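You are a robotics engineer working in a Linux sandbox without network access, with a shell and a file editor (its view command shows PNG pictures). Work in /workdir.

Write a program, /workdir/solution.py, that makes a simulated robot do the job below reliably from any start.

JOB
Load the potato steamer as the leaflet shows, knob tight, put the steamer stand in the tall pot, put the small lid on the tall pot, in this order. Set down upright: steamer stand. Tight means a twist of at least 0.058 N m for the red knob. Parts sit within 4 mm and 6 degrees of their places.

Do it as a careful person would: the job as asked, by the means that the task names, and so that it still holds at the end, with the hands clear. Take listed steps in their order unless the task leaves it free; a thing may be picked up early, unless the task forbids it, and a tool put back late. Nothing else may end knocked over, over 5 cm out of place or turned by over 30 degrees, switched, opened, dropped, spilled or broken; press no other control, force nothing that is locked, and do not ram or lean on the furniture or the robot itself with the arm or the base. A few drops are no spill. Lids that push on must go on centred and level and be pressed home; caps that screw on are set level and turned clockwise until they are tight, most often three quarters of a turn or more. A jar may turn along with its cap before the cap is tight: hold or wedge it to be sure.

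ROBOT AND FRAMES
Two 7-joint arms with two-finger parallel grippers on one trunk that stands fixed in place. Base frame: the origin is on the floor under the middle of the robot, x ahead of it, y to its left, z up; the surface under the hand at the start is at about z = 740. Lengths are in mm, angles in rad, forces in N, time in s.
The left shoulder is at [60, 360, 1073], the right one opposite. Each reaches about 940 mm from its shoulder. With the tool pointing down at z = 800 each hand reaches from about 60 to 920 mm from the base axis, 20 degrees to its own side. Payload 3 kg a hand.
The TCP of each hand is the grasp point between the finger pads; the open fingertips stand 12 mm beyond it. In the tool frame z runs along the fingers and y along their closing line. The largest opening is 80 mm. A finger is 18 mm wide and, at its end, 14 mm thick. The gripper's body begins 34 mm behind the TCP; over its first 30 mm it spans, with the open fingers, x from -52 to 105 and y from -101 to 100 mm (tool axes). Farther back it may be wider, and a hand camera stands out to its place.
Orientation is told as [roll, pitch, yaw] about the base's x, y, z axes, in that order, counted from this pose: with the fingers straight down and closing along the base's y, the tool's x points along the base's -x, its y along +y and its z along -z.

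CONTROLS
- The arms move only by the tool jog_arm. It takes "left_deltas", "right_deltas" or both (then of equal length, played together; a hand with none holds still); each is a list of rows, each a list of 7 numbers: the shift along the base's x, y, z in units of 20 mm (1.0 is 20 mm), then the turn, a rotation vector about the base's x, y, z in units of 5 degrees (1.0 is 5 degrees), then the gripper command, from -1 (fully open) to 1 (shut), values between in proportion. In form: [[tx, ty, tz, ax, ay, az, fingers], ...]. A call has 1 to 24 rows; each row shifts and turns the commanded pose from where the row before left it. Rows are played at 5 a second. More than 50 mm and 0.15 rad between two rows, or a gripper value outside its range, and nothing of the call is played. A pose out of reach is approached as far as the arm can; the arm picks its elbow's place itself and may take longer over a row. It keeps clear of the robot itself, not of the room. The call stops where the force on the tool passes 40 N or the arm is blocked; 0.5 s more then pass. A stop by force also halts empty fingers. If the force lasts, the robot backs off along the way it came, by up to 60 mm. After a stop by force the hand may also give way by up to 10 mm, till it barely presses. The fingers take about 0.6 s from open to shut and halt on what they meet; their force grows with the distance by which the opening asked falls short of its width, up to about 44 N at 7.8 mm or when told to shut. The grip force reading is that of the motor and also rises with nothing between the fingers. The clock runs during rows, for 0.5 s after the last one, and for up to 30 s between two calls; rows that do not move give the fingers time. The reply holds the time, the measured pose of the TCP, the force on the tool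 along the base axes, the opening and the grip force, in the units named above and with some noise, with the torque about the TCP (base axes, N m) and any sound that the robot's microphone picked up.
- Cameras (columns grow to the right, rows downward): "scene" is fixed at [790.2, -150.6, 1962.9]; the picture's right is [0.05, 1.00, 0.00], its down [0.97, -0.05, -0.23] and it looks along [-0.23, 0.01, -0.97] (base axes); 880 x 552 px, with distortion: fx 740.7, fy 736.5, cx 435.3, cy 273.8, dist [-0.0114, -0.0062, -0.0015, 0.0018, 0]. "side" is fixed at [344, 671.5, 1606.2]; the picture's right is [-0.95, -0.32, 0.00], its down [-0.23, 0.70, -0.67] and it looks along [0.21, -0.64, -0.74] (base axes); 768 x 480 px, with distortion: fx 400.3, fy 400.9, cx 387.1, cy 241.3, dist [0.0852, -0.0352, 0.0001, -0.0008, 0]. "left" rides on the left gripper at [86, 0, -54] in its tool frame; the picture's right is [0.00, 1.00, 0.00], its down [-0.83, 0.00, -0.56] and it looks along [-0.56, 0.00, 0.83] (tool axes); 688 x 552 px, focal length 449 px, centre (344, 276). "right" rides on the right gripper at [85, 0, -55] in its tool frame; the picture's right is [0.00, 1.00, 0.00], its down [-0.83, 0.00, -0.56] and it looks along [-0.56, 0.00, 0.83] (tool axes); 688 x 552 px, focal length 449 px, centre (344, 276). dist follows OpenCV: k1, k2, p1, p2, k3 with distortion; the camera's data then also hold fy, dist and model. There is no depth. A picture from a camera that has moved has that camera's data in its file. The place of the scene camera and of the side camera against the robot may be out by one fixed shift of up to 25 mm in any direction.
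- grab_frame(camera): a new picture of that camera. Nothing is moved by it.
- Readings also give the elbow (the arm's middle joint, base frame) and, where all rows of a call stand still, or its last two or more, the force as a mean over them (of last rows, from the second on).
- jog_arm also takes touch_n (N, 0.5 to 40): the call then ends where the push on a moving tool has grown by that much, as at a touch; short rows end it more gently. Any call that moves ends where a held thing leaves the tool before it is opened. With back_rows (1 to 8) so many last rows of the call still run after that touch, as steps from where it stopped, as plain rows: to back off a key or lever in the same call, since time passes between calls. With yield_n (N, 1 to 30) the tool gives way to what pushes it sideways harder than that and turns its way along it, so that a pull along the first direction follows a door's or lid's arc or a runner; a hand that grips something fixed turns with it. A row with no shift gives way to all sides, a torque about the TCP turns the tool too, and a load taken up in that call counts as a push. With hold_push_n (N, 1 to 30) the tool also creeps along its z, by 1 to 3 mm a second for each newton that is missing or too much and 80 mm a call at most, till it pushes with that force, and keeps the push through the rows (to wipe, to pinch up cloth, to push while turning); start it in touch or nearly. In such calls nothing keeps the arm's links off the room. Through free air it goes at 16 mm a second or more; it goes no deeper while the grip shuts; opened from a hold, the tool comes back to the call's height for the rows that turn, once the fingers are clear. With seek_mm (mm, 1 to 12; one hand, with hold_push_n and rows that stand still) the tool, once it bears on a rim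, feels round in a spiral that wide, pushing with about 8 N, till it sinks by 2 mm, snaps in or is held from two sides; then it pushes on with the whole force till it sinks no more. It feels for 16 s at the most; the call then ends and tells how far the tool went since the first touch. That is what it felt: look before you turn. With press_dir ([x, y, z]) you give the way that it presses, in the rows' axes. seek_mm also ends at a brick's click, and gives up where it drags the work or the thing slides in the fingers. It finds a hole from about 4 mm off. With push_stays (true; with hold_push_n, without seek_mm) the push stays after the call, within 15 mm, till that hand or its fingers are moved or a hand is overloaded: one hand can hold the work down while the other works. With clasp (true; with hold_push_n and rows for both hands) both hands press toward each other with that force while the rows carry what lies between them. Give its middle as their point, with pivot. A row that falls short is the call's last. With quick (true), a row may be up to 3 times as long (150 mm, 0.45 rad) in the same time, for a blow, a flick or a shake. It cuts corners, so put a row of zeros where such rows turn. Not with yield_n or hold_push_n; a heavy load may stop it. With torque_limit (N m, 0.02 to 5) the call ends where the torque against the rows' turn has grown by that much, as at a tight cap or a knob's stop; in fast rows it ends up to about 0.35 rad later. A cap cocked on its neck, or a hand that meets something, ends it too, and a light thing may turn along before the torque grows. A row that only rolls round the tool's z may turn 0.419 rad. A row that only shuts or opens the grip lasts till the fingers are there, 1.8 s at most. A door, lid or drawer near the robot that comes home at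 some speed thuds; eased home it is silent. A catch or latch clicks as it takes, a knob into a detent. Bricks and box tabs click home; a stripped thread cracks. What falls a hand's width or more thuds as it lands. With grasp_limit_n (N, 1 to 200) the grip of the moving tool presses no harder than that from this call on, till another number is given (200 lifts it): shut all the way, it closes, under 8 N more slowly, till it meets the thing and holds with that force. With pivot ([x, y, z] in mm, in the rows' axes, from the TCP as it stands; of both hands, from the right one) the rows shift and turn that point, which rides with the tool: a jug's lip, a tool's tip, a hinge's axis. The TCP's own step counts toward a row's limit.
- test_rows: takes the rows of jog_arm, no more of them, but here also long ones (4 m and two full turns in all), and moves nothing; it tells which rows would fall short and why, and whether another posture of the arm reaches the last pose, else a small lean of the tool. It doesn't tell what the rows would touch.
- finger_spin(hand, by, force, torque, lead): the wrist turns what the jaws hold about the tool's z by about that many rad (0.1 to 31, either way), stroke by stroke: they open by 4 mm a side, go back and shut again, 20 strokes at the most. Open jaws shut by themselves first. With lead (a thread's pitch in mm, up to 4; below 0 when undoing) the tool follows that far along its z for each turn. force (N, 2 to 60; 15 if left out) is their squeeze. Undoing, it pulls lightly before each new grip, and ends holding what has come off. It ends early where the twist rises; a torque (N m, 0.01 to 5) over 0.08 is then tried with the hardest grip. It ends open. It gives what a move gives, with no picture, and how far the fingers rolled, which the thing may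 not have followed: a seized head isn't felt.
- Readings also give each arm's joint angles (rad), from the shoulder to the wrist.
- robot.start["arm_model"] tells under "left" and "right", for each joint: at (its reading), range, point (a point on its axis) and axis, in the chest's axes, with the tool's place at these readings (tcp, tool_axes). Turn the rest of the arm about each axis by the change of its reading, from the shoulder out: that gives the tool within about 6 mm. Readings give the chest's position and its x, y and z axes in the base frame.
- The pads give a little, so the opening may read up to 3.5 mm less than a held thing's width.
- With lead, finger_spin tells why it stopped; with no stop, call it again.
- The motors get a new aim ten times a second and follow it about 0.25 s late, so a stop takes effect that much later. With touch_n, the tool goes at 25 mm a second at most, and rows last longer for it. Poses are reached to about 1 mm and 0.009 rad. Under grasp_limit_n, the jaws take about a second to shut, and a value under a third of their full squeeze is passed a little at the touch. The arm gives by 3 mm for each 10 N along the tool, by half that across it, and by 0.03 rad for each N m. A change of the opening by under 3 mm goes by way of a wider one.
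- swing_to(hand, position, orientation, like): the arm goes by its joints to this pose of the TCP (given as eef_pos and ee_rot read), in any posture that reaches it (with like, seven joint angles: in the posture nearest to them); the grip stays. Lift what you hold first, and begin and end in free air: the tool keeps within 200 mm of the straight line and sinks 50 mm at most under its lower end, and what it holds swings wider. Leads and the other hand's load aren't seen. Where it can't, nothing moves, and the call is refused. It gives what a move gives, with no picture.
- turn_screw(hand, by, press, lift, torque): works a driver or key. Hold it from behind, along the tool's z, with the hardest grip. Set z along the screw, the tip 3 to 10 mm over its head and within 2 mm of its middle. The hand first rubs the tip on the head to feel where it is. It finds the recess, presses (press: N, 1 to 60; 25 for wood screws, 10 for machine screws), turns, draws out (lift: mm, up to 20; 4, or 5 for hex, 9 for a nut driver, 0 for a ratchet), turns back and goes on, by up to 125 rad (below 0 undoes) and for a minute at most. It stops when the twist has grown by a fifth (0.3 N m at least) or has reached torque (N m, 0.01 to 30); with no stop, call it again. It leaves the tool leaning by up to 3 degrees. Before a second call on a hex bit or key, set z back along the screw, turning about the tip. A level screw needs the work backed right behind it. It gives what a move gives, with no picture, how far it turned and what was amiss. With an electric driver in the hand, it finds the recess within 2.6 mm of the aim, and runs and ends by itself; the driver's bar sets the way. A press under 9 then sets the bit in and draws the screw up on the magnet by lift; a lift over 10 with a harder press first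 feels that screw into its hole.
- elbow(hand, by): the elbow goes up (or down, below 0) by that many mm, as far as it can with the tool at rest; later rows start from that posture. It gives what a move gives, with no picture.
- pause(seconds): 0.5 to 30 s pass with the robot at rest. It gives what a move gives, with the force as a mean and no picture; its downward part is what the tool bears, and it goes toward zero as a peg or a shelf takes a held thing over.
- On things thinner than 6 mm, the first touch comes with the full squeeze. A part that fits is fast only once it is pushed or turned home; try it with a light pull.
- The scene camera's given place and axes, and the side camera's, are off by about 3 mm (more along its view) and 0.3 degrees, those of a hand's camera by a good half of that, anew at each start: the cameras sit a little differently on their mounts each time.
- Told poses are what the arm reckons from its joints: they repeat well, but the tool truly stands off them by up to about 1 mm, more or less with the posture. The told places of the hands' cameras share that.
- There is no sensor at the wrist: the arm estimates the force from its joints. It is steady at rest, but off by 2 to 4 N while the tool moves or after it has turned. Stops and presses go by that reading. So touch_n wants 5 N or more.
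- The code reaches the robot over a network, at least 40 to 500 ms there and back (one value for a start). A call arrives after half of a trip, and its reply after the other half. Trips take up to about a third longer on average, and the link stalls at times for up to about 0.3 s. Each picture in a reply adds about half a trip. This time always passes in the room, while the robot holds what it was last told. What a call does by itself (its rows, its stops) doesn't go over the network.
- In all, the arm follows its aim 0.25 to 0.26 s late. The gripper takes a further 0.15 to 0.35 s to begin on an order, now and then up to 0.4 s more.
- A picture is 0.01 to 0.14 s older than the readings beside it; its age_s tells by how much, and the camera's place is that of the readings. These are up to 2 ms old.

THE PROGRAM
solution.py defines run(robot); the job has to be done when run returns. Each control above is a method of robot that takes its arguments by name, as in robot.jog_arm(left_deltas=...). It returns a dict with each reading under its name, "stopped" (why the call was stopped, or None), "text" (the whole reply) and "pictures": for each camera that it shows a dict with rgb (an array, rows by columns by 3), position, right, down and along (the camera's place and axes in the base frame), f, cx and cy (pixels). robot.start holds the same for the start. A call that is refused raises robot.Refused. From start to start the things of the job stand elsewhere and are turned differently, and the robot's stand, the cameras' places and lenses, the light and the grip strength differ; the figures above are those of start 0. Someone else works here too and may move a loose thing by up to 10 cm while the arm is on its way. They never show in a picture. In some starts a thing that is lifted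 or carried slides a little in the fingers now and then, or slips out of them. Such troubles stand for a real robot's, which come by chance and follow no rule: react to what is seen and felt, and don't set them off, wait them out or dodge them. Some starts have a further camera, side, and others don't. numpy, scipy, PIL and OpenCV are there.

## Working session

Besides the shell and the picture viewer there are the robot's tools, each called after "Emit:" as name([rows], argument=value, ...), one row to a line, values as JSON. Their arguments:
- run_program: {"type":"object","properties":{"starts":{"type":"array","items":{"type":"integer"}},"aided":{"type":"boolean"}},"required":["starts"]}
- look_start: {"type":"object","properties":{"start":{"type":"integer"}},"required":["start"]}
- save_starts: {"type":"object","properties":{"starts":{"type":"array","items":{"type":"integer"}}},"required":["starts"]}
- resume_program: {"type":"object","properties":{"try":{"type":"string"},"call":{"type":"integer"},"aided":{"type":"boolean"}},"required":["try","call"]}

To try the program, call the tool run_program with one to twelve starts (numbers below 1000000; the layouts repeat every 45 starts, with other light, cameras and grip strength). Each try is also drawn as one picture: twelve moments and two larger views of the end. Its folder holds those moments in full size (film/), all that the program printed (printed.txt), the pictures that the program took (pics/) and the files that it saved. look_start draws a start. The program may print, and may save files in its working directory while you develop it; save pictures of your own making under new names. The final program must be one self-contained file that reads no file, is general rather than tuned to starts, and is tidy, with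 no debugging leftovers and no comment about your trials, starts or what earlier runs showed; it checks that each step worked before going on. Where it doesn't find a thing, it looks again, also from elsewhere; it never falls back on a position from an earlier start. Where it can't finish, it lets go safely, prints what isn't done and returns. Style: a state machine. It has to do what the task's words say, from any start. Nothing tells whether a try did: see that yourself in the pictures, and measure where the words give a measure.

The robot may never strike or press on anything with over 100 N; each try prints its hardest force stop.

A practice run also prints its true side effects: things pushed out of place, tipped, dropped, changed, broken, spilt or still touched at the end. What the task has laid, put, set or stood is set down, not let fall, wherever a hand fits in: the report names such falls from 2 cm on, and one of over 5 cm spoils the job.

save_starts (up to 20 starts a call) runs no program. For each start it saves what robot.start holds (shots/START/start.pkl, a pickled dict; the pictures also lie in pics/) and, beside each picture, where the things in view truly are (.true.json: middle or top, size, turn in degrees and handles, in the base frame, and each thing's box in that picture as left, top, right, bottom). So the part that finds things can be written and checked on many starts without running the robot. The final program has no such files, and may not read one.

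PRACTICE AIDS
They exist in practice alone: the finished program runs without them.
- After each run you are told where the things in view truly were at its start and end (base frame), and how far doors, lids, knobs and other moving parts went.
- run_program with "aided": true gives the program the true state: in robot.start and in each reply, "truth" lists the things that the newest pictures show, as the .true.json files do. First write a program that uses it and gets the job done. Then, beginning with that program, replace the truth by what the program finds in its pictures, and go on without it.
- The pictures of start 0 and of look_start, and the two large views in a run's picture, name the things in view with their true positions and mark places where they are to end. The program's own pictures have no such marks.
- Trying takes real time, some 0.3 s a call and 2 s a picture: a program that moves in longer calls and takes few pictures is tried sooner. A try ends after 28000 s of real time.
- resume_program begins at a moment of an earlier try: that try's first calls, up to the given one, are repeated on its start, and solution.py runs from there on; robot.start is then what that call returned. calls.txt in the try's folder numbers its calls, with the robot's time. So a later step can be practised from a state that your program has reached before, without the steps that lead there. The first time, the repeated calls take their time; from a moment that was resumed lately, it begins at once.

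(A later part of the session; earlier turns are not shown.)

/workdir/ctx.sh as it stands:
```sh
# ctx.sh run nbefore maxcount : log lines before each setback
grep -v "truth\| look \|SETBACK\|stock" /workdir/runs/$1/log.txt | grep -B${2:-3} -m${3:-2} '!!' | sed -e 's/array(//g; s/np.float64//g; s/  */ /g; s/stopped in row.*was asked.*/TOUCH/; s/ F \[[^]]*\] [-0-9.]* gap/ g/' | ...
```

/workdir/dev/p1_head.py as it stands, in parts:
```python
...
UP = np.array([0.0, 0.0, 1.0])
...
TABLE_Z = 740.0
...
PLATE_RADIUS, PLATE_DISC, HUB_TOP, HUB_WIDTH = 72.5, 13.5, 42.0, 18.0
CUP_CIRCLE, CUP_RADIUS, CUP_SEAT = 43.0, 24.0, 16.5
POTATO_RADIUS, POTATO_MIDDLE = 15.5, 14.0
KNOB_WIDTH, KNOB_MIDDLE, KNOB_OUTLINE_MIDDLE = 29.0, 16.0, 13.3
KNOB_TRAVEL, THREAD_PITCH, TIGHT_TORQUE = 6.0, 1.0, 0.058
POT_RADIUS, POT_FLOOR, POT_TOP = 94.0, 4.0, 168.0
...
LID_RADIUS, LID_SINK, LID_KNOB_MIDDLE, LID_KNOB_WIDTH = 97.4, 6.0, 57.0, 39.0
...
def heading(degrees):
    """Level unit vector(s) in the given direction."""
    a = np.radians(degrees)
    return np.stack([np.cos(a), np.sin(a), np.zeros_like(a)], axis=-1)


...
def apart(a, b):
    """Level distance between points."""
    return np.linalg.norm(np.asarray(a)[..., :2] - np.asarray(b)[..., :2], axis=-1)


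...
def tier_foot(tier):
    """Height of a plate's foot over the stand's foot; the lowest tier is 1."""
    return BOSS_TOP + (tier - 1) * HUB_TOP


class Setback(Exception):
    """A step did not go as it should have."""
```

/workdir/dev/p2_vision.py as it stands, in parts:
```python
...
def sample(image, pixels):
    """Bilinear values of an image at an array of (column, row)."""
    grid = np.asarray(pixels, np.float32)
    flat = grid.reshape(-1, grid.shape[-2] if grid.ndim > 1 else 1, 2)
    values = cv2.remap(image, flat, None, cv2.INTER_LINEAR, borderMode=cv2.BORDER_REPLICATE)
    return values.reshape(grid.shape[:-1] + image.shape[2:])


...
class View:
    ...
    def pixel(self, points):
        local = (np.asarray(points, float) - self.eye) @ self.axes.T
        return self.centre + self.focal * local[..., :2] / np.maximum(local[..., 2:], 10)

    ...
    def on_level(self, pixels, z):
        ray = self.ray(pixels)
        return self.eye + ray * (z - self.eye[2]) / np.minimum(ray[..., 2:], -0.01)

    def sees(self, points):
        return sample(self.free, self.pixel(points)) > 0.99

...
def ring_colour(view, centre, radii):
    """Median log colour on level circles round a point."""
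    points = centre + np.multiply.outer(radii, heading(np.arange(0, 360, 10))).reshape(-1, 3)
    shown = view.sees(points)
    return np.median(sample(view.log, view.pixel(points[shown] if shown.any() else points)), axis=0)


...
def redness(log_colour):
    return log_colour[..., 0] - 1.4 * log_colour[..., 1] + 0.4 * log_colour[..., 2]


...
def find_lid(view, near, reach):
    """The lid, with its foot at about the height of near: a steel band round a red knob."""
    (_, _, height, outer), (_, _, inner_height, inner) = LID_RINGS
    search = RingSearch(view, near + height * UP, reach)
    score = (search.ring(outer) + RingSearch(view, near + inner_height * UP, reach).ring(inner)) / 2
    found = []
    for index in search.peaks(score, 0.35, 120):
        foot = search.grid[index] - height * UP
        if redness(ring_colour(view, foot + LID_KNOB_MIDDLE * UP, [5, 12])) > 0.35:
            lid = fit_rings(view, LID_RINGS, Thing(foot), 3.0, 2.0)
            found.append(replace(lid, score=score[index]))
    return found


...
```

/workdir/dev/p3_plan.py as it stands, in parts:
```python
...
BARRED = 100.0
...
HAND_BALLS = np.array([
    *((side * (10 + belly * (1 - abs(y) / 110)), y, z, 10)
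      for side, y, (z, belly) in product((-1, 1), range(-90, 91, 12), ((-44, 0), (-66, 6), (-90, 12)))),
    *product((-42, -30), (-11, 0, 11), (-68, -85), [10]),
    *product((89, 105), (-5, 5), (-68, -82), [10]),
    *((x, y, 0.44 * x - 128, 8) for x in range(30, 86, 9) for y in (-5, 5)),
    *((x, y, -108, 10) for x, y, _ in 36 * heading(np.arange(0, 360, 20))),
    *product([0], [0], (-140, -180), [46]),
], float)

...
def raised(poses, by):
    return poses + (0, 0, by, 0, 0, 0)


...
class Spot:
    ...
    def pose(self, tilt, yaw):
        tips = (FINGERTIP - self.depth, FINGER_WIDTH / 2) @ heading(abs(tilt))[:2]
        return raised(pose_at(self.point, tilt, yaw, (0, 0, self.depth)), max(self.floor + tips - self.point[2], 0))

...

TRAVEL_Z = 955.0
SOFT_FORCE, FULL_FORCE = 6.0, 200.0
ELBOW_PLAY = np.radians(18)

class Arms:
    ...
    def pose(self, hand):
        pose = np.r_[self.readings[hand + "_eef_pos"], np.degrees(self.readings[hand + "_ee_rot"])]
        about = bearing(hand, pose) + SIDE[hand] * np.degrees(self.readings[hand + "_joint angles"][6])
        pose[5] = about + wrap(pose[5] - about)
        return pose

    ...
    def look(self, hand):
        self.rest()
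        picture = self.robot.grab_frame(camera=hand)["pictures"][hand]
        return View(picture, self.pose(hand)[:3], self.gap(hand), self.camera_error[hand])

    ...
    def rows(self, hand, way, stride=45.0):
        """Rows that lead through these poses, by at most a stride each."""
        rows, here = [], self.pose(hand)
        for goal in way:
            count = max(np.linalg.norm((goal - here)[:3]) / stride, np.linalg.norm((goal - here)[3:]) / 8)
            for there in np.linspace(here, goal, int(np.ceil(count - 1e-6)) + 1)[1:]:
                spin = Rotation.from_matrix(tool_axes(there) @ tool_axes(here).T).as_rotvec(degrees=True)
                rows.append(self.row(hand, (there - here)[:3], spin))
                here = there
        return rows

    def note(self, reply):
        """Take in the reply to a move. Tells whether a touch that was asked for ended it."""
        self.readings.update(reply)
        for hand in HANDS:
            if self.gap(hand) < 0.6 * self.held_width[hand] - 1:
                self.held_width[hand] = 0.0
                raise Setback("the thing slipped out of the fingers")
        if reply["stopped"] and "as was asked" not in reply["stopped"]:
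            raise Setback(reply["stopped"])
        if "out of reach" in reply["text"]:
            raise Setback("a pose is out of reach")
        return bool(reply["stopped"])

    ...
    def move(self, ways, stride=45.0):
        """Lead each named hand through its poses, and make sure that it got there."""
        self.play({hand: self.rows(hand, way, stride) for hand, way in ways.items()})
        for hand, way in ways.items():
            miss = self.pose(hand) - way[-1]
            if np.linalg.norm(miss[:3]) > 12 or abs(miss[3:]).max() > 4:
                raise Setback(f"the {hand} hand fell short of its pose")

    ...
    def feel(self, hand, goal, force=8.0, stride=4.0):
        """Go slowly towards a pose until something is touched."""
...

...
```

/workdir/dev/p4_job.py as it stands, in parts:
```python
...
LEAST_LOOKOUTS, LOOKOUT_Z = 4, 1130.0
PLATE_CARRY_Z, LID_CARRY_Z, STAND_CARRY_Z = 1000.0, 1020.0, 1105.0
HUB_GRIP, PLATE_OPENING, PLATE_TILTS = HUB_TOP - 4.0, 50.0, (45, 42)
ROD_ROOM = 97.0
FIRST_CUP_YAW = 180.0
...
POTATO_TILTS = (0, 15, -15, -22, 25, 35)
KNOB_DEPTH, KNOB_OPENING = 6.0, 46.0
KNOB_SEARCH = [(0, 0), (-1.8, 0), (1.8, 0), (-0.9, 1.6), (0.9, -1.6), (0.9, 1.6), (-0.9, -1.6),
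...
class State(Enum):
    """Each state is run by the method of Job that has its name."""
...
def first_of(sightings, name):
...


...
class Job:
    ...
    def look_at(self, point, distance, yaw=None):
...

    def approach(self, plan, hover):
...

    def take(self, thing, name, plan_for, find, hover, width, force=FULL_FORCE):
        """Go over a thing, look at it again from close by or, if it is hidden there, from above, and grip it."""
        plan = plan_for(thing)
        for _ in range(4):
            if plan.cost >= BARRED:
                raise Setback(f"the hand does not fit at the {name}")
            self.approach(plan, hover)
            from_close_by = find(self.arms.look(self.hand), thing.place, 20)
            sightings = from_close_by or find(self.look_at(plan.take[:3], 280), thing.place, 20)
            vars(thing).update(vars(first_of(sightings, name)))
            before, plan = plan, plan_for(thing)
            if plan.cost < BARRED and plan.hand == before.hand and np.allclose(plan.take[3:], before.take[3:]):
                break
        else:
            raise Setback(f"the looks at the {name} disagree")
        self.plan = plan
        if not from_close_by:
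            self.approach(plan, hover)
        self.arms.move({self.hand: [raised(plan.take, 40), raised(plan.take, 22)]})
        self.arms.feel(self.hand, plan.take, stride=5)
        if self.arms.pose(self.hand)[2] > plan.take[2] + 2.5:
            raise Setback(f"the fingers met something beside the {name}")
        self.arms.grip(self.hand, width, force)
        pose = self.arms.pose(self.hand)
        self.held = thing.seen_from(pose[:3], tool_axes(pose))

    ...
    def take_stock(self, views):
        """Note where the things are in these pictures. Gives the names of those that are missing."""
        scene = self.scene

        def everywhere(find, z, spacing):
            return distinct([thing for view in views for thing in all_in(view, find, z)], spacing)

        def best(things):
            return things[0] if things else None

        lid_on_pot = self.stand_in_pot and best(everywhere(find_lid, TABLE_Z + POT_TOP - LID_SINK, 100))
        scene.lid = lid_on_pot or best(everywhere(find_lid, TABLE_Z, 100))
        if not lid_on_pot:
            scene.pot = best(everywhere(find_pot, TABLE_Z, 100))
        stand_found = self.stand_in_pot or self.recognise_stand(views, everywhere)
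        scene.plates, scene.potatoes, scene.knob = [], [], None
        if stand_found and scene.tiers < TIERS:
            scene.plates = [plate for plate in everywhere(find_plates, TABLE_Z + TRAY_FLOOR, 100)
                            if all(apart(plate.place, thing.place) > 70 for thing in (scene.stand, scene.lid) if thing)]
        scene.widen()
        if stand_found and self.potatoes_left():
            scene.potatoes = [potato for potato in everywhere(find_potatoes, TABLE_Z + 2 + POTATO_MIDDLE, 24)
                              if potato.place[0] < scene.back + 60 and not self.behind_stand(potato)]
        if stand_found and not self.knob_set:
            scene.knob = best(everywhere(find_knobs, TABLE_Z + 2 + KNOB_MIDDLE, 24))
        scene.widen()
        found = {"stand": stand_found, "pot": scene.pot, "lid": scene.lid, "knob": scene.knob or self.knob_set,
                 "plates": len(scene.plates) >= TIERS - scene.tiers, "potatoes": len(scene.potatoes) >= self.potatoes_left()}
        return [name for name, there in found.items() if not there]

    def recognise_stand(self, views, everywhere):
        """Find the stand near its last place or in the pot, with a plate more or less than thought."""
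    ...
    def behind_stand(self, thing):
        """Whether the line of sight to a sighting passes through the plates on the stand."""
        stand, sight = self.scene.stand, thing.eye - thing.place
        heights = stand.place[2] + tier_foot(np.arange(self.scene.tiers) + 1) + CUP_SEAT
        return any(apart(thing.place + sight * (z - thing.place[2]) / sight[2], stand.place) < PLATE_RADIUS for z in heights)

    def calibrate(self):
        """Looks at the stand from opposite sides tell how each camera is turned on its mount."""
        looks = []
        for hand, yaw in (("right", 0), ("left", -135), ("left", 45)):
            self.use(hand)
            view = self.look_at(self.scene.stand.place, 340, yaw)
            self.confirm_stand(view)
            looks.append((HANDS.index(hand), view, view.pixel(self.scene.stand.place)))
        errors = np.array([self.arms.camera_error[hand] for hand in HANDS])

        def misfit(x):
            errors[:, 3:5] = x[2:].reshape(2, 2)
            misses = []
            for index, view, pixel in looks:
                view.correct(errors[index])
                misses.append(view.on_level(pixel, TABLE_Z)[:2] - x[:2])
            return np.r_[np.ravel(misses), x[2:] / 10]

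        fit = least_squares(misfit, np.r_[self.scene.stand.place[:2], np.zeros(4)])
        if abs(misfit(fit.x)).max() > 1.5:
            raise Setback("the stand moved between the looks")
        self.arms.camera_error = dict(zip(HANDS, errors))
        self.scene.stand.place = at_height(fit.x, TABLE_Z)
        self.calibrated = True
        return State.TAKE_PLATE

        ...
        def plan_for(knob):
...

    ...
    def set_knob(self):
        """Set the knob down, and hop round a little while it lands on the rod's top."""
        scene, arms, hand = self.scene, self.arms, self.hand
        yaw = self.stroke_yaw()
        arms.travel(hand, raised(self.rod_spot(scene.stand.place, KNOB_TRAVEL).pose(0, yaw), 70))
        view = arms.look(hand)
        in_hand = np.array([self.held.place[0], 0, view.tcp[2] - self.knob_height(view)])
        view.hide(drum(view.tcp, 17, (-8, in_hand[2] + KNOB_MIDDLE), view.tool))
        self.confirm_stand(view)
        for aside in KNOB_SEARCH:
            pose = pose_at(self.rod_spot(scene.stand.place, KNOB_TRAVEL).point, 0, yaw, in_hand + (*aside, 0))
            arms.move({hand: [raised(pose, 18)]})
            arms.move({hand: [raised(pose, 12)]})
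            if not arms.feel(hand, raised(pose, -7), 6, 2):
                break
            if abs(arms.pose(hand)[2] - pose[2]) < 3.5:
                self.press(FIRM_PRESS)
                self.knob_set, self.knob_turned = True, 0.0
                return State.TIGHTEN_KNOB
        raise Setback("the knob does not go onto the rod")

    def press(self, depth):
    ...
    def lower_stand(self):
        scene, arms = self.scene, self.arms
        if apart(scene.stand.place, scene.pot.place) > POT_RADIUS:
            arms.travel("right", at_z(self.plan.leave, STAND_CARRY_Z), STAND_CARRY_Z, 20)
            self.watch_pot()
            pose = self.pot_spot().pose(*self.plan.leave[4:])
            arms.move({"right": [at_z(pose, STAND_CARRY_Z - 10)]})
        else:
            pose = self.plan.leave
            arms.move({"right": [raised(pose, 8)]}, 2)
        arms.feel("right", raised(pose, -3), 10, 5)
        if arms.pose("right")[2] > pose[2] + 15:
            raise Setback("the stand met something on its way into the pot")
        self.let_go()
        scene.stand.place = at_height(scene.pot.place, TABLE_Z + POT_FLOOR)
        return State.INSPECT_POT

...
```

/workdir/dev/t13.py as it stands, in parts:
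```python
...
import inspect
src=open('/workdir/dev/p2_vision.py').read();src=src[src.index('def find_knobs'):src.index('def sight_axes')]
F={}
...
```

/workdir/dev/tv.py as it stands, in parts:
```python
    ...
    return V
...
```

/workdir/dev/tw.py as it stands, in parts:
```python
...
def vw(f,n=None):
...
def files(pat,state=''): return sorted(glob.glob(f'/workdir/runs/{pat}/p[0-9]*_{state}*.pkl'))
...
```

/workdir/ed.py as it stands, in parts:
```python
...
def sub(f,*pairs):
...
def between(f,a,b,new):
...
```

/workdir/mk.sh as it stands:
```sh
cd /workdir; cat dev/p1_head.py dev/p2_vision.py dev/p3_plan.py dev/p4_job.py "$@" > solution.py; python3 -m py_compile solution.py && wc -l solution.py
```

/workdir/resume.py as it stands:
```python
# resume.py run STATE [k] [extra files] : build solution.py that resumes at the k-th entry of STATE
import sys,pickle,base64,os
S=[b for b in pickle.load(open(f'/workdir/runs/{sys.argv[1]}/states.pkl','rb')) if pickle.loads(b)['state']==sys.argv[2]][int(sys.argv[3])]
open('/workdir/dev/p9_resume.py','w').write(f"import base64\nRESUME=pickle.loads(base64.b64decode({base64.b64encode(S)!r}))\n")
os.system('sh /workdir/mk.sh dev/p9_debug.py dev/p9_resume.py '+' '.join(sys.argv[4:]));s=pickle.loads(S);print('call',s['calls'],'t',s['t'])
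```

View /workdir/v/a.png

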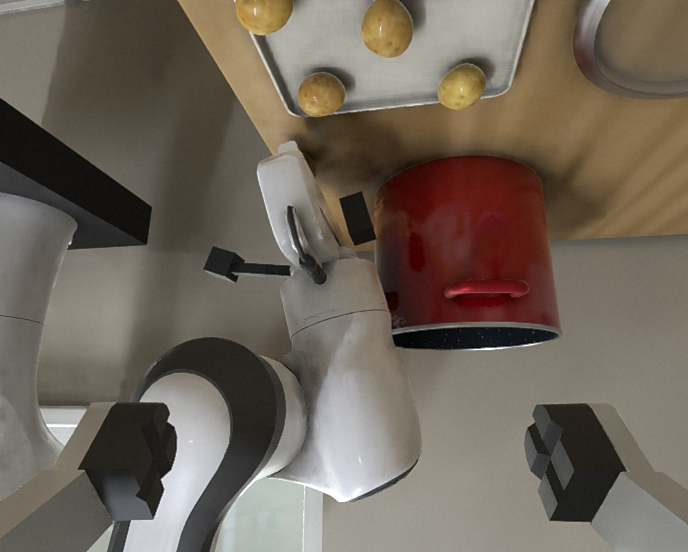

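```bash
cd /workdir && cat ed.py; cat dev/t2.py; cp -r dev /tmp/dev019; time python3 dev/t2.py > /tmp/t2_old.txt 2>&1; cut -c1-200 /tmp/t2_old.txt | head -8
```

```text
import sys
def sub(f,*pairs):
    p='/workdir/dev/'+f;s=open(p).read()
    for a,b in zip(pairs[::2],pairs[1::2]):
        if s.count(a)!=1: print('!!!! count',s.count(a),repr(a[:70]));continue
        s=s.replace(a,b)
    open(p,'w').write(s)
def between(f,a,b,new):
    p='/workdir/dev/'+f;s=open(p).read();i=s.index(a);j=s.index(b,i+1)
    open(p,'w').write(s[:i]+new+s[j:])
# offline planner test on true layouts
exec(open('/workdir/dev/tv.py').read()+open('/workdir/dev/p3_plan.py').read()+open('/workdir/dev/p4_job.py').read())
def fmt(p): return f"{p.hand[0]}{p.take[4]:.0f}/{p.take[5]:.0f}>{p.leave[5]:.0f}:{p.cost:.1f}"
for s in map(int,sys.argv[1:]):
    class R: start=load(s)
    j=Job(R);sc=j.scene;T=truth(s);t0=time.time()
    def get(n,mid=None): return [Thing(at_height(t['centre'],t['foot_top_z'][0]+(mid or 0)),1,turn('z',t['yaw']+90)) for t in T if n in t['name']]
    if not(get('stand') and get('tall') and get('lid') and get('knob')): print(s,'incomplete');continue
    sc.stand,sc.pot,sc.lid,sc.knob=get('stand')[0],get('tall')[0],get('lid')[0],get('knob',16)[0];sc.plates=get('plate');sc.potatoes=get('scrub',14);sc.widen()
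    o=f'{s}: K {fmt(j.plan_knob(sc.knob))}'
    if j.plan_knob(sc.knob).cost>4: o+=' F '+fmt(j.plan_transfer(j.knob_spot(sc.knob,1),j.knob_spot(Thing(np.array([550,300,800.]))),(0,12,-12,-22,22,32)));sc.knob=None
    for tier in range(3):
        if sc.plates:
            pl=min(sc.plates,key=lambda p:j.plan_plate(p).cost+apart(p.place,sc.stand.place)/100);P=j.plan_plate(pl);o+=' | P '+fmt(P);sc.plates.remove(pl)
            sc.stand.axes=turn('z',pl.yaw+P.leave[5]-P.take[5])
        sc.tiers+=1;sc.empty_cups=list(CUP_ANGLES)
        for k in range(3):
            if not sc.potatoes:break
            ps=sorted(sc.potatoes,key=lambda p:-min(j.potato_spot(p,3).costs(h,t,YAWS).min() for h,t in product(HANDS,POTATO_TILTS)));p=next((p for p in ps if j.plan_potato(p).cost<8),ps[-1]);P=j.plan_potato(p)
            o+=f' {P.hand[0]}{P.take[4]:.0f}:{P.cost:.1f}';sc.potatoes.remove(p);sc.empty_cups.remove(min(sc.empty_cups,key=lambda a:apart(j.cup_spot(a).point,P.leave)))
    print(o,'| S',fmt(j.plan_stand(sc.stand)),'L',fmt(j.plan_lid(sc.lid)),f'{time.time()-t0:.0f}s',flush=True)
real	0m0.851s
user	0m0.792s
sys	0m0.122s
```

```bash
cd /workdir && (python3 dev/t2.py $(seq 0 29) > /tmp/t2_old.txt 2>&1 &) ; sleep 3; python3 - <<'E'
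from ed import *
sub('p3_plan.py',
'''    *((side * (10 + belly * (1 - abs(y) / 110)), y, z, 10)
      for side, y, (z, belly) in product((-1, 1), range(-90, 91, 12), ((-44, 0), (-66, 6), (-90, 12)))),
''','''    *((side * x, y, z, 10)
      for side, y, (x, z) in product((-1, 1), range(-90, 91, 12), ((10, -44), (14, -66), (19, -92), (22, -119)))),
''',
'''    *((x, y, -108, 10) for x, y, _ in 36 * heading(np.arange(0, 360, 20))),
    *product([0], [0], (-140, -180), [46]),
''','''    *((x, y, -108, 10) for x, y, _ in 36 * heading(np.arange(0, 360, 20))),
    (0, 0, -140, 46), (0, 0, -180, 48), (0, 0, -225, 52),
''',
'''            count = max(np.linalg.norm((goal - here)[:3]) / stride, np.linalg.norm((goal - here)[3:]) / 8)
''','''            count = max(np.linalg.norm((goal - here)[:3]), MM_PER_DEGREE * np.linalg.norm((goal - here)[3:])) / stride
''',
'''TRAVEL_Z = 955.0
''','''TRAVEL_Z = 955.0
MM_PER_DEGREE = 5.6
''')
sub('p1_head.py','KNOB_WIDTH, KNOB_MIDDLE, KNOB_OUTLINE_MIDDLE = 29.0, 16.0, 13.3','KNOB_WIDTH, KNOB_MIDDLE, KNOB_OUTLINE_MIDDLE = 29.0, 14.5, 13.3')
sub('p4_job.py','KNOB_DEPTH, KNOB_OPENING = 6.0, 46.0','KNOB_DEPTH, KNOB_OPENING = 7.5, 46.0')
E
sed -i "s/get('knob',16)/get('knob',KNOB_MIDDLE)/" dev/t2.py; time python3 dev/t2.py $(seq 0 29) > /tmp/t2_new.txt 2>&1; python3 - <<'E'
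import re
for a,b in zip(open('/tmp/t2_old.txt'),open('/tmp/t2_new.txt')):
    f=lambda l:[m for m in re.findall(r'(?:[KFPSL] )?[lr][-\d/>]+:[-\d.]+',l) if float(m.split(':')[1])>3]
    print(a.split(':')[0].strip(),f(a),f(b))
E
```

```text
0 ['l35:3.6'] ['l35:3.6']
1 [] []
2 ['K r0/0>0:102.7'] ['K r0/0>0:102.7']
3 ['r25:3.6'] ['r25:3.8']
4 [] []
5 ['K l0/-220>-190:202.9', 'l35:4.9'] ['K l0/-220>-190:202.9', 'l35:5.2']
6 [] []
7 ['l-22:5.2'] ['l-22:5.5']
8 ['l35:4.0'] ['l35:4.0']
9 [] []
10 ['K l0/0>0:202.6'] ['K l0/0>0:202.6']
11 [] []
12 ['K r0/-40>-30:4.2'] ['K r0/-40>-30:4.2']
13 [] []
14 [] []
15 ['K r0/-70>-40:203.2'] ['K r0/-70>-40:203.2', 'l25:3.1']
16 [] []
17 [] []
18 [] []
19 [] []
20 ['K l0/0>0:101.9', 'F l-12/-60>-160:4.3'] ['K l0/0>0:101.9', 'F l-12/-60>-160:4.3']
21 [] []
22 ['l25:3.1'] ['l25:3.1']
23 [] []
24 ['K l0/80>30:203.1'] ['K l0/80>30:203.1']
25 ['K l0/0>0:101.7', 'l25:3.1'] ['K l0/0>0:101.7', 'l25:3.1']
26 ['K l0/-110>-110:4.2', 'l-15:3.2'] ['K l0/-220>-190:202.6', 'l-15:3.2']
27 ['l35:4.4'] ['l35:4.4']
28 [] []
29 ['l35:5.0'] ['l35:5.2']
real	4m45.093s
user	4m40.396s
sys	0m0.179s
```

```bash
cd /workdir && python3 - <<'E'
from ed import *
between('p4_job.py','''        plan = plan_for(thing)
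        for _ in range(4):''','''        self.arms.feel(self.hand, plan.take, stride=5)''','''        def fitting_plan():
            plan = plan_for(thing)
            if plan.cost >= BARRED:
                raise Setback(f"the hand does not fit at the {name}")
            return plan

        plan = fitting_plan()
        for _ in range(3):
            self.approach(plan, hover)
            sightings = (find(self.arms.look(self.hand), thing.place, 20)
                         or find(self.look_at(plan.take[:3], 280), thing.place, 20))
            vars(thing).update(vars(first_of(sightings, name)))
            plan = fitting_plan()
            if plan.hand == self.plan.hand and np.allclose(plan.take[3:], self.plan.take[3:]):
                break
        self.approach(plan, hover)
        self.arms.move({self.hand: [raised(plan.take, 22)]}, 25)
''')
sub('p4_job.py',
'''        lid_on_pot = self.stand_in_pot and best(everywhere(find_lid, TABLE_Z + POT_TOP - LID_SINK, 100))
        scene.lid = lid_on_pot or best(everywhere(find_lid, TABLE_Z, 100))
        if not lid_on_pot:
            scene.pot = best(everywhere(find_pot, TABLE_Z, 100))
''','''        scene.lid = best(everywhere(find_lid, TABLE_Z, 100))
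        if self.stand_in_pot and not scene.lid:
            scene.lid = best(everywhere(find_lid, TABLE_Z + POT_TOP - LID_SINK, 100))
        else:
            scene.pot = best(everywhere(find_pot, TABLE_Z, 100))
''',
'''                return State.TIGHTEN_KNOB
        raise Setback("the knob does not go onto the rod")''','''                return State.TIGHTEN_KNOB
            arms.move({hand: [raised(arms.pose(hand), 6)]}, 2)
        raise Setback("the knob does not go onto the rod")''',
'STAND_CARRY_Z), STAND_CARRY_Z, 20)','STAND_CARRY_Z), STAND_CARRY_Z, STAND_STRIDE)',
'''PLATE_CARRY_Z, LID_CARRY_Z, STAND_CARRY_Z = 1000.0, 1020.0, 1105.0
''','''PLATE_CARRY_Z, LID_CARRY_Z, STAND_CARRY_Z = 1000.0, 1020.0, 1105.0
STAND_STRIDE = 5.0
''')
sub('p3_plan.py','''        if reply["stopped"] and "as was asked" not in reply["stopped"]:
            raise Setback(reply["stopped"])
''','''        stop = reply["stopped"]
        if stop and "as was asked" not in stop and ("left the tool" not in stop or any(self.held_width.values())):
            raise Setback(stop)
''','return bool(reply["stopped"])','return bool(stop)')
E
cat > dev/t24.py <<'E'
exec(open('/workdir/dev/tw.py').read())
out={}
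for f in files('019_start20')[76:100:1]+files('01[89]_*','INSPECT_POT')+files('01[89]_*','INSPECT_LID')+files('01[89]_*','TAKE_LID')+[f for f in files('019_*','SURVEY') if int(f.split('/')[-1][1:4])<8]:
    v=vw(f);L=[t for t in v.p['truth'] if 'lid' in t['name']]
    if not L or v.p['cam']=='left': continue
    for z in (740,902):
        for l in find_lid(v,v.on_level(v.centre,z),300):
            ok=np.linalg.norm(l.place+31*UP-L[0]['centre'])<15
            out.setdefault((z,ok),[]).append([l.score]+[redness(ring_colour(v,l.place+LID_KNOB_MIDDLE*UP,[r])) for r in (12,15,17,19)]+[ring_colour(v,l.place+9*UP,[88]).mean()-ring_colour(v,l.place+9*UP,[78]).mean()])
for k,a in out.items():
    a=np.array(a);print(k,len(a),'min',a.min(0),'max',a.max(0))
E
python3 dev/t24.py
```

```text
(740, np.True_) 84 min [ 0.39  1.34  1.38  1.25  0.84 -0.64] max [0.91 1.65 1.62 1.63 1.56 0.66]
(740, np.False_) 58 min [ 0.35  0.97  0.9   0.77  0.54 -0.2 ] max [0.68 1.45 1.44 1.48 1.49 0.29]
(902, np.False_) 15 min [ 0.49  0.44  0.18  0.09 -0.06  0.19] max [0.7  0.83 0.75 0.31 0.18 0.44]
(902, np.True_) 18 min [0.82 1.34 1.32 1.35 1.28 0.53] max [0.88 1.51 1.51 1.49 1.46 0.74]
```

```bash
cd /workdir && sed -i 's/for r in (12,15,17,19)/for r in (17,26,30,35)/' dev/t24.py && python3 dev/t24.py
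```

```text
(740, np.True_) 84 min [ 0.39  1.25  0.06  0.06  0.05 -0.64] max [0.91 1.63 1.39 0.96 0.26 0.66]
(740, np.False_) 58 min [ 0.35  0.77  0.02 -0.05 -0.06 -0.2 ] max [0.68 1.48 1.43 1.47 1.03 0.29]
(902, np.False_) 15 min [ 0.49  0.09 -0.05  0.02 -0.01  0.19] max [0.7  0.31 0.08 0.12 0.17 0.44]
(902, np.True_) 18 min [ 0.82  1.35 -0.03  0.   -0.01  0.53] max [0.88 1.49 0.39 0.18 0.17 0.74]
```

```bash
cd /workdir && cat > dev/t24.py <<'E'
exec(open('/workdir/dev/tw.py').read())
out={};bad=[]
for f in files('019_start20')[76:100:1]+files('01[89]_*','INSPECT_POT')+files('01[89]_*','INSPECT_LID')+files('01[89]_*','TAKE_LID')+[f for f in files('019_*','SURVEY') if int(f.split('/')[-1][1:4])<8]:
    v=vw(f);L=[t for t in v.p['truth'] if 'lid' in t['name']]
    if not L or v.p['cam']=='left': continue
    for z in (740,902):
        for l in find_lid(v,v.on_level(v.centre,z),300):
            ok=np.linalg.norm(l.place+31*UP-L[0]['centre'])<15
            def share(r):
                P=l.place+LID_KNOB_MIDDLE*UP+r*heading(np.arange(0,360,10));s=v.sees(P);return (redness(sample(v.log,v.pixel(P)))>.6)[s].mean() if s.any() else -1
            a=[l.score]+[share(r) for r in (15,35)]
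            out.setdefault((z,bool(ok),f.split('/')[-1][5:-4]),[]).append(a)
for k,a in out.items():
    a=np.array(a);print(k,len(a),'min',a.min(0),'max',a.max(0))
E
python3 dev/t24.py
```

```text
(740, True, 'INSPECT_POT') 16 min [0.52 0.67 0.04] max [0.86 1.   0.23]
(740, False, 'INSPECT_POT') 18 min [0.49 0.67 0.  ] max [0.65 1.   0.  ]
(902, False, 'INSPECT_POT') 10 min [0.49 0.25 0.  ] max [0.6  0.31 0.  ]
(740, True, 'TAKE_LID') 34 min [0.51 1.   0.  ] max [0.91 1.   0.17]
(740, True, 'SURVEY') 34 min [0.39 0.94 0.  ] max [0.88 1.   0.21]
(740, False, 'SURVEY') 6 min [0.37 0.61 0.  ] max [0.68 1.   0.72]
(902, False, 'SURVEY') 2 min [0.69 0.28 0.  ] max [0.7  0.28 0.  ]
(740, False, 'TAKE_LID') 19 min [0.4  0.58 0.  ] max [0.62 1.   0.14]
(902, False, 'TAKE_LID') 3 min [0.6  0.28 0.  ] max [0.62 0.31 0.  ]
(740, False, 'INSPECT_LID') 15 min [0.35 1.   0.36] max [0.51 1.   0.5 ]
(902, True, 'INSPECT_LID') 17 min [0.82 1.   0.  ] max [0.88 1.   0.  ]
(902, True, 'TAKE_LID') 1 min [0.86 1.   0.  ] max [0.86 1.   0.  ]
```

```bash
cd /workdir && python3 - <<'E'
from ed import *
between('p4_job.py','''        scene.lid = best(everywhere(find_lid, TABLE_Z, 100))
        if self.stand_in_pot and not''','''        scene.plates, scene.potatoes, scene.knob = [], [], None''','''        lid_on_pot = self.stand_in_pot and best(everywhere(find_lid, TABLE_Z + POT_TOP - LID_SINK, 100))
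        if not lid_on_pot:
            scene.pot = best(everywhere(find_pot, TABLE_Z, 100))
        stand_found = self.stand_in_pot or self.recognise_stand(views, everywhere)
        scene.lid = lid_on_pot or best([lid for lid in everywhere(find_lid, TABLE_Z, 40) if not self.behind_stand(lid)])
''')
between('p4_job.py','''        stand, sight = self.scene.stand, thing.eye - thing.place
''','''    def calibrate(self)''','''        stand, sight = self.scene.stand, thing.eye - thing.place
        heights = [stand.place[2] + tier_foot(tier + 1) + CUP_SEAT for tier in range(self.scene.tiers)]
        return any(apart(thing.place + sight * (z - thing.place[2]) / sight[2], stand.place) < PLATE_RADIUS for z in heights)

''')
sub('p2_vision.py','LID_KNOB_MIDDLE * UP, [5, 12])) > 0.35','LID_KNOB_MIDDLE * UP, [17])) > 0.7')
E
python3 resume.py 019_start20 TAKE_LID 0
```

```text
1732 solution.py
call 443 t 763.5
```

Emit:
resume_program(try="019_start20", call=443, aided=true)

```text
start 20: the program ran to its end; ended at 853 s after 46 calls; force stops 0; side effects: none; picture: runs/025_start20/film.png
truly, at the start (base frame, mm): steamer stand middle [671.0, 52.0, 819.0], turned -85.0 degrees; steaming plate middle [540.0, 417.0, 766.0], turned -10.0 degrees; scrubbed potato middle [493.0, -97.0, 758.0], turned -158.0 degrees; scrubbed potato middle [608.0, -186.0, 758.0], turned 43.0 degrees; scrubbed potato middle [508.0, -177.0, 758.0], turned -176.0 degrees; steaming plate middle [569.0, 228.0, 765.0], turned -86.0 degrees; scrubbed potato middle [463.0, -285.0, 754.0], turned -93.0 degrees; scrubbed potato middle [560.0, -125.0, 758.0], turned -82.0 degrees; scrubbed potato middle [779.0, 68.0, 754.0], turned 71.0 degrees; steaming plate middle [740.0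, 373.0, 766.0], turned -76.0 degrees; scrubbed potato middle [477.0, -3.0, 754.0], turned 44.0 degrees; scrubbed potato middle [548.0, 9.0, 754.0], turned -116.0 degrees; scrubbed potato middle [546.0, 92.0, 754.0], turned 71.0 degrees; red knob middle [773.0, 11.0, 753.0], turned 106.0 degrees; tall pot middle [608.0, -395.0, 824.0], turned -7.0 degrees; small lid middle [770.0, -140.0, 771.0], turned -90.0 degrees
truly, at the end (base frame, mm): scrubbed potato middle [572.0, -386.0, 781.0], turned 27.0 degrees; tall pot middle [615.0, -398.0, 824.0], turned -7.0 degrees; small lid middle [614.0, -397.0, 932.0], turned -89.0 degrees
Could not take the lid: the fingers met something beside the lid.
The steamer is loaded and in the pot, and the lid is on.
```

```bash
cd /workdir && cat runs/025_start20/printed.txt; grep "==\|stock" runs/025_start20/log.txt | sed -e 's/array(//g; s/np.float64//g; s/  */ /g' | cut -c1-150
```

```text
Could not take the lid: the fingers met something beside the lid.
The steamer is loaded and in the pot, and the lid is on.
 771.3 == TAKE_LID (3, 0, True, True)
 778.9 == RECOVER (3, 0, True, True)
 785.4 == SURVEY (3, 0, True, True)
 805.1 stock [] 14.9 825.5958815110952 3 [([ 611., -398.]), 0.91), ([ 614., -397.]), 1.85), ([ 768., -202.]), 3.88)] {'left': [-1.9, 0.4, 3.5, 4.3, -1
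 805.1 == TAKE_LID (3, 0, True, True)
 833.9 == SET_LID (3, 0, True, True)
 847.3 == INSPECT_LID (3, 0, True, True)
 850.0 == FINISH (3, 0, True, True)
```

```bash
cd /workdir && sh mk.sh dev/p9_debug.py; grep -h "slipped\|left the tool" runs/*/printed.txt | sort | uniq -c; python3 -c "print([s+45*k for k,s in enumerate([1,5,6,9,10,21,22,23,24,25,26,28],3)])"
```

```text
1730 solution.py
      2 Could not put the potato in a cup: the thing slipped out of the fingers.
      1 Could not tighten the knob: stopped in row 2 (left hand): the held thing left the tool; the commanded pose is now the measured one.
[136, 185, 231, 279, 325, 381, 427, 473, 519, 565, 611, 658]
```

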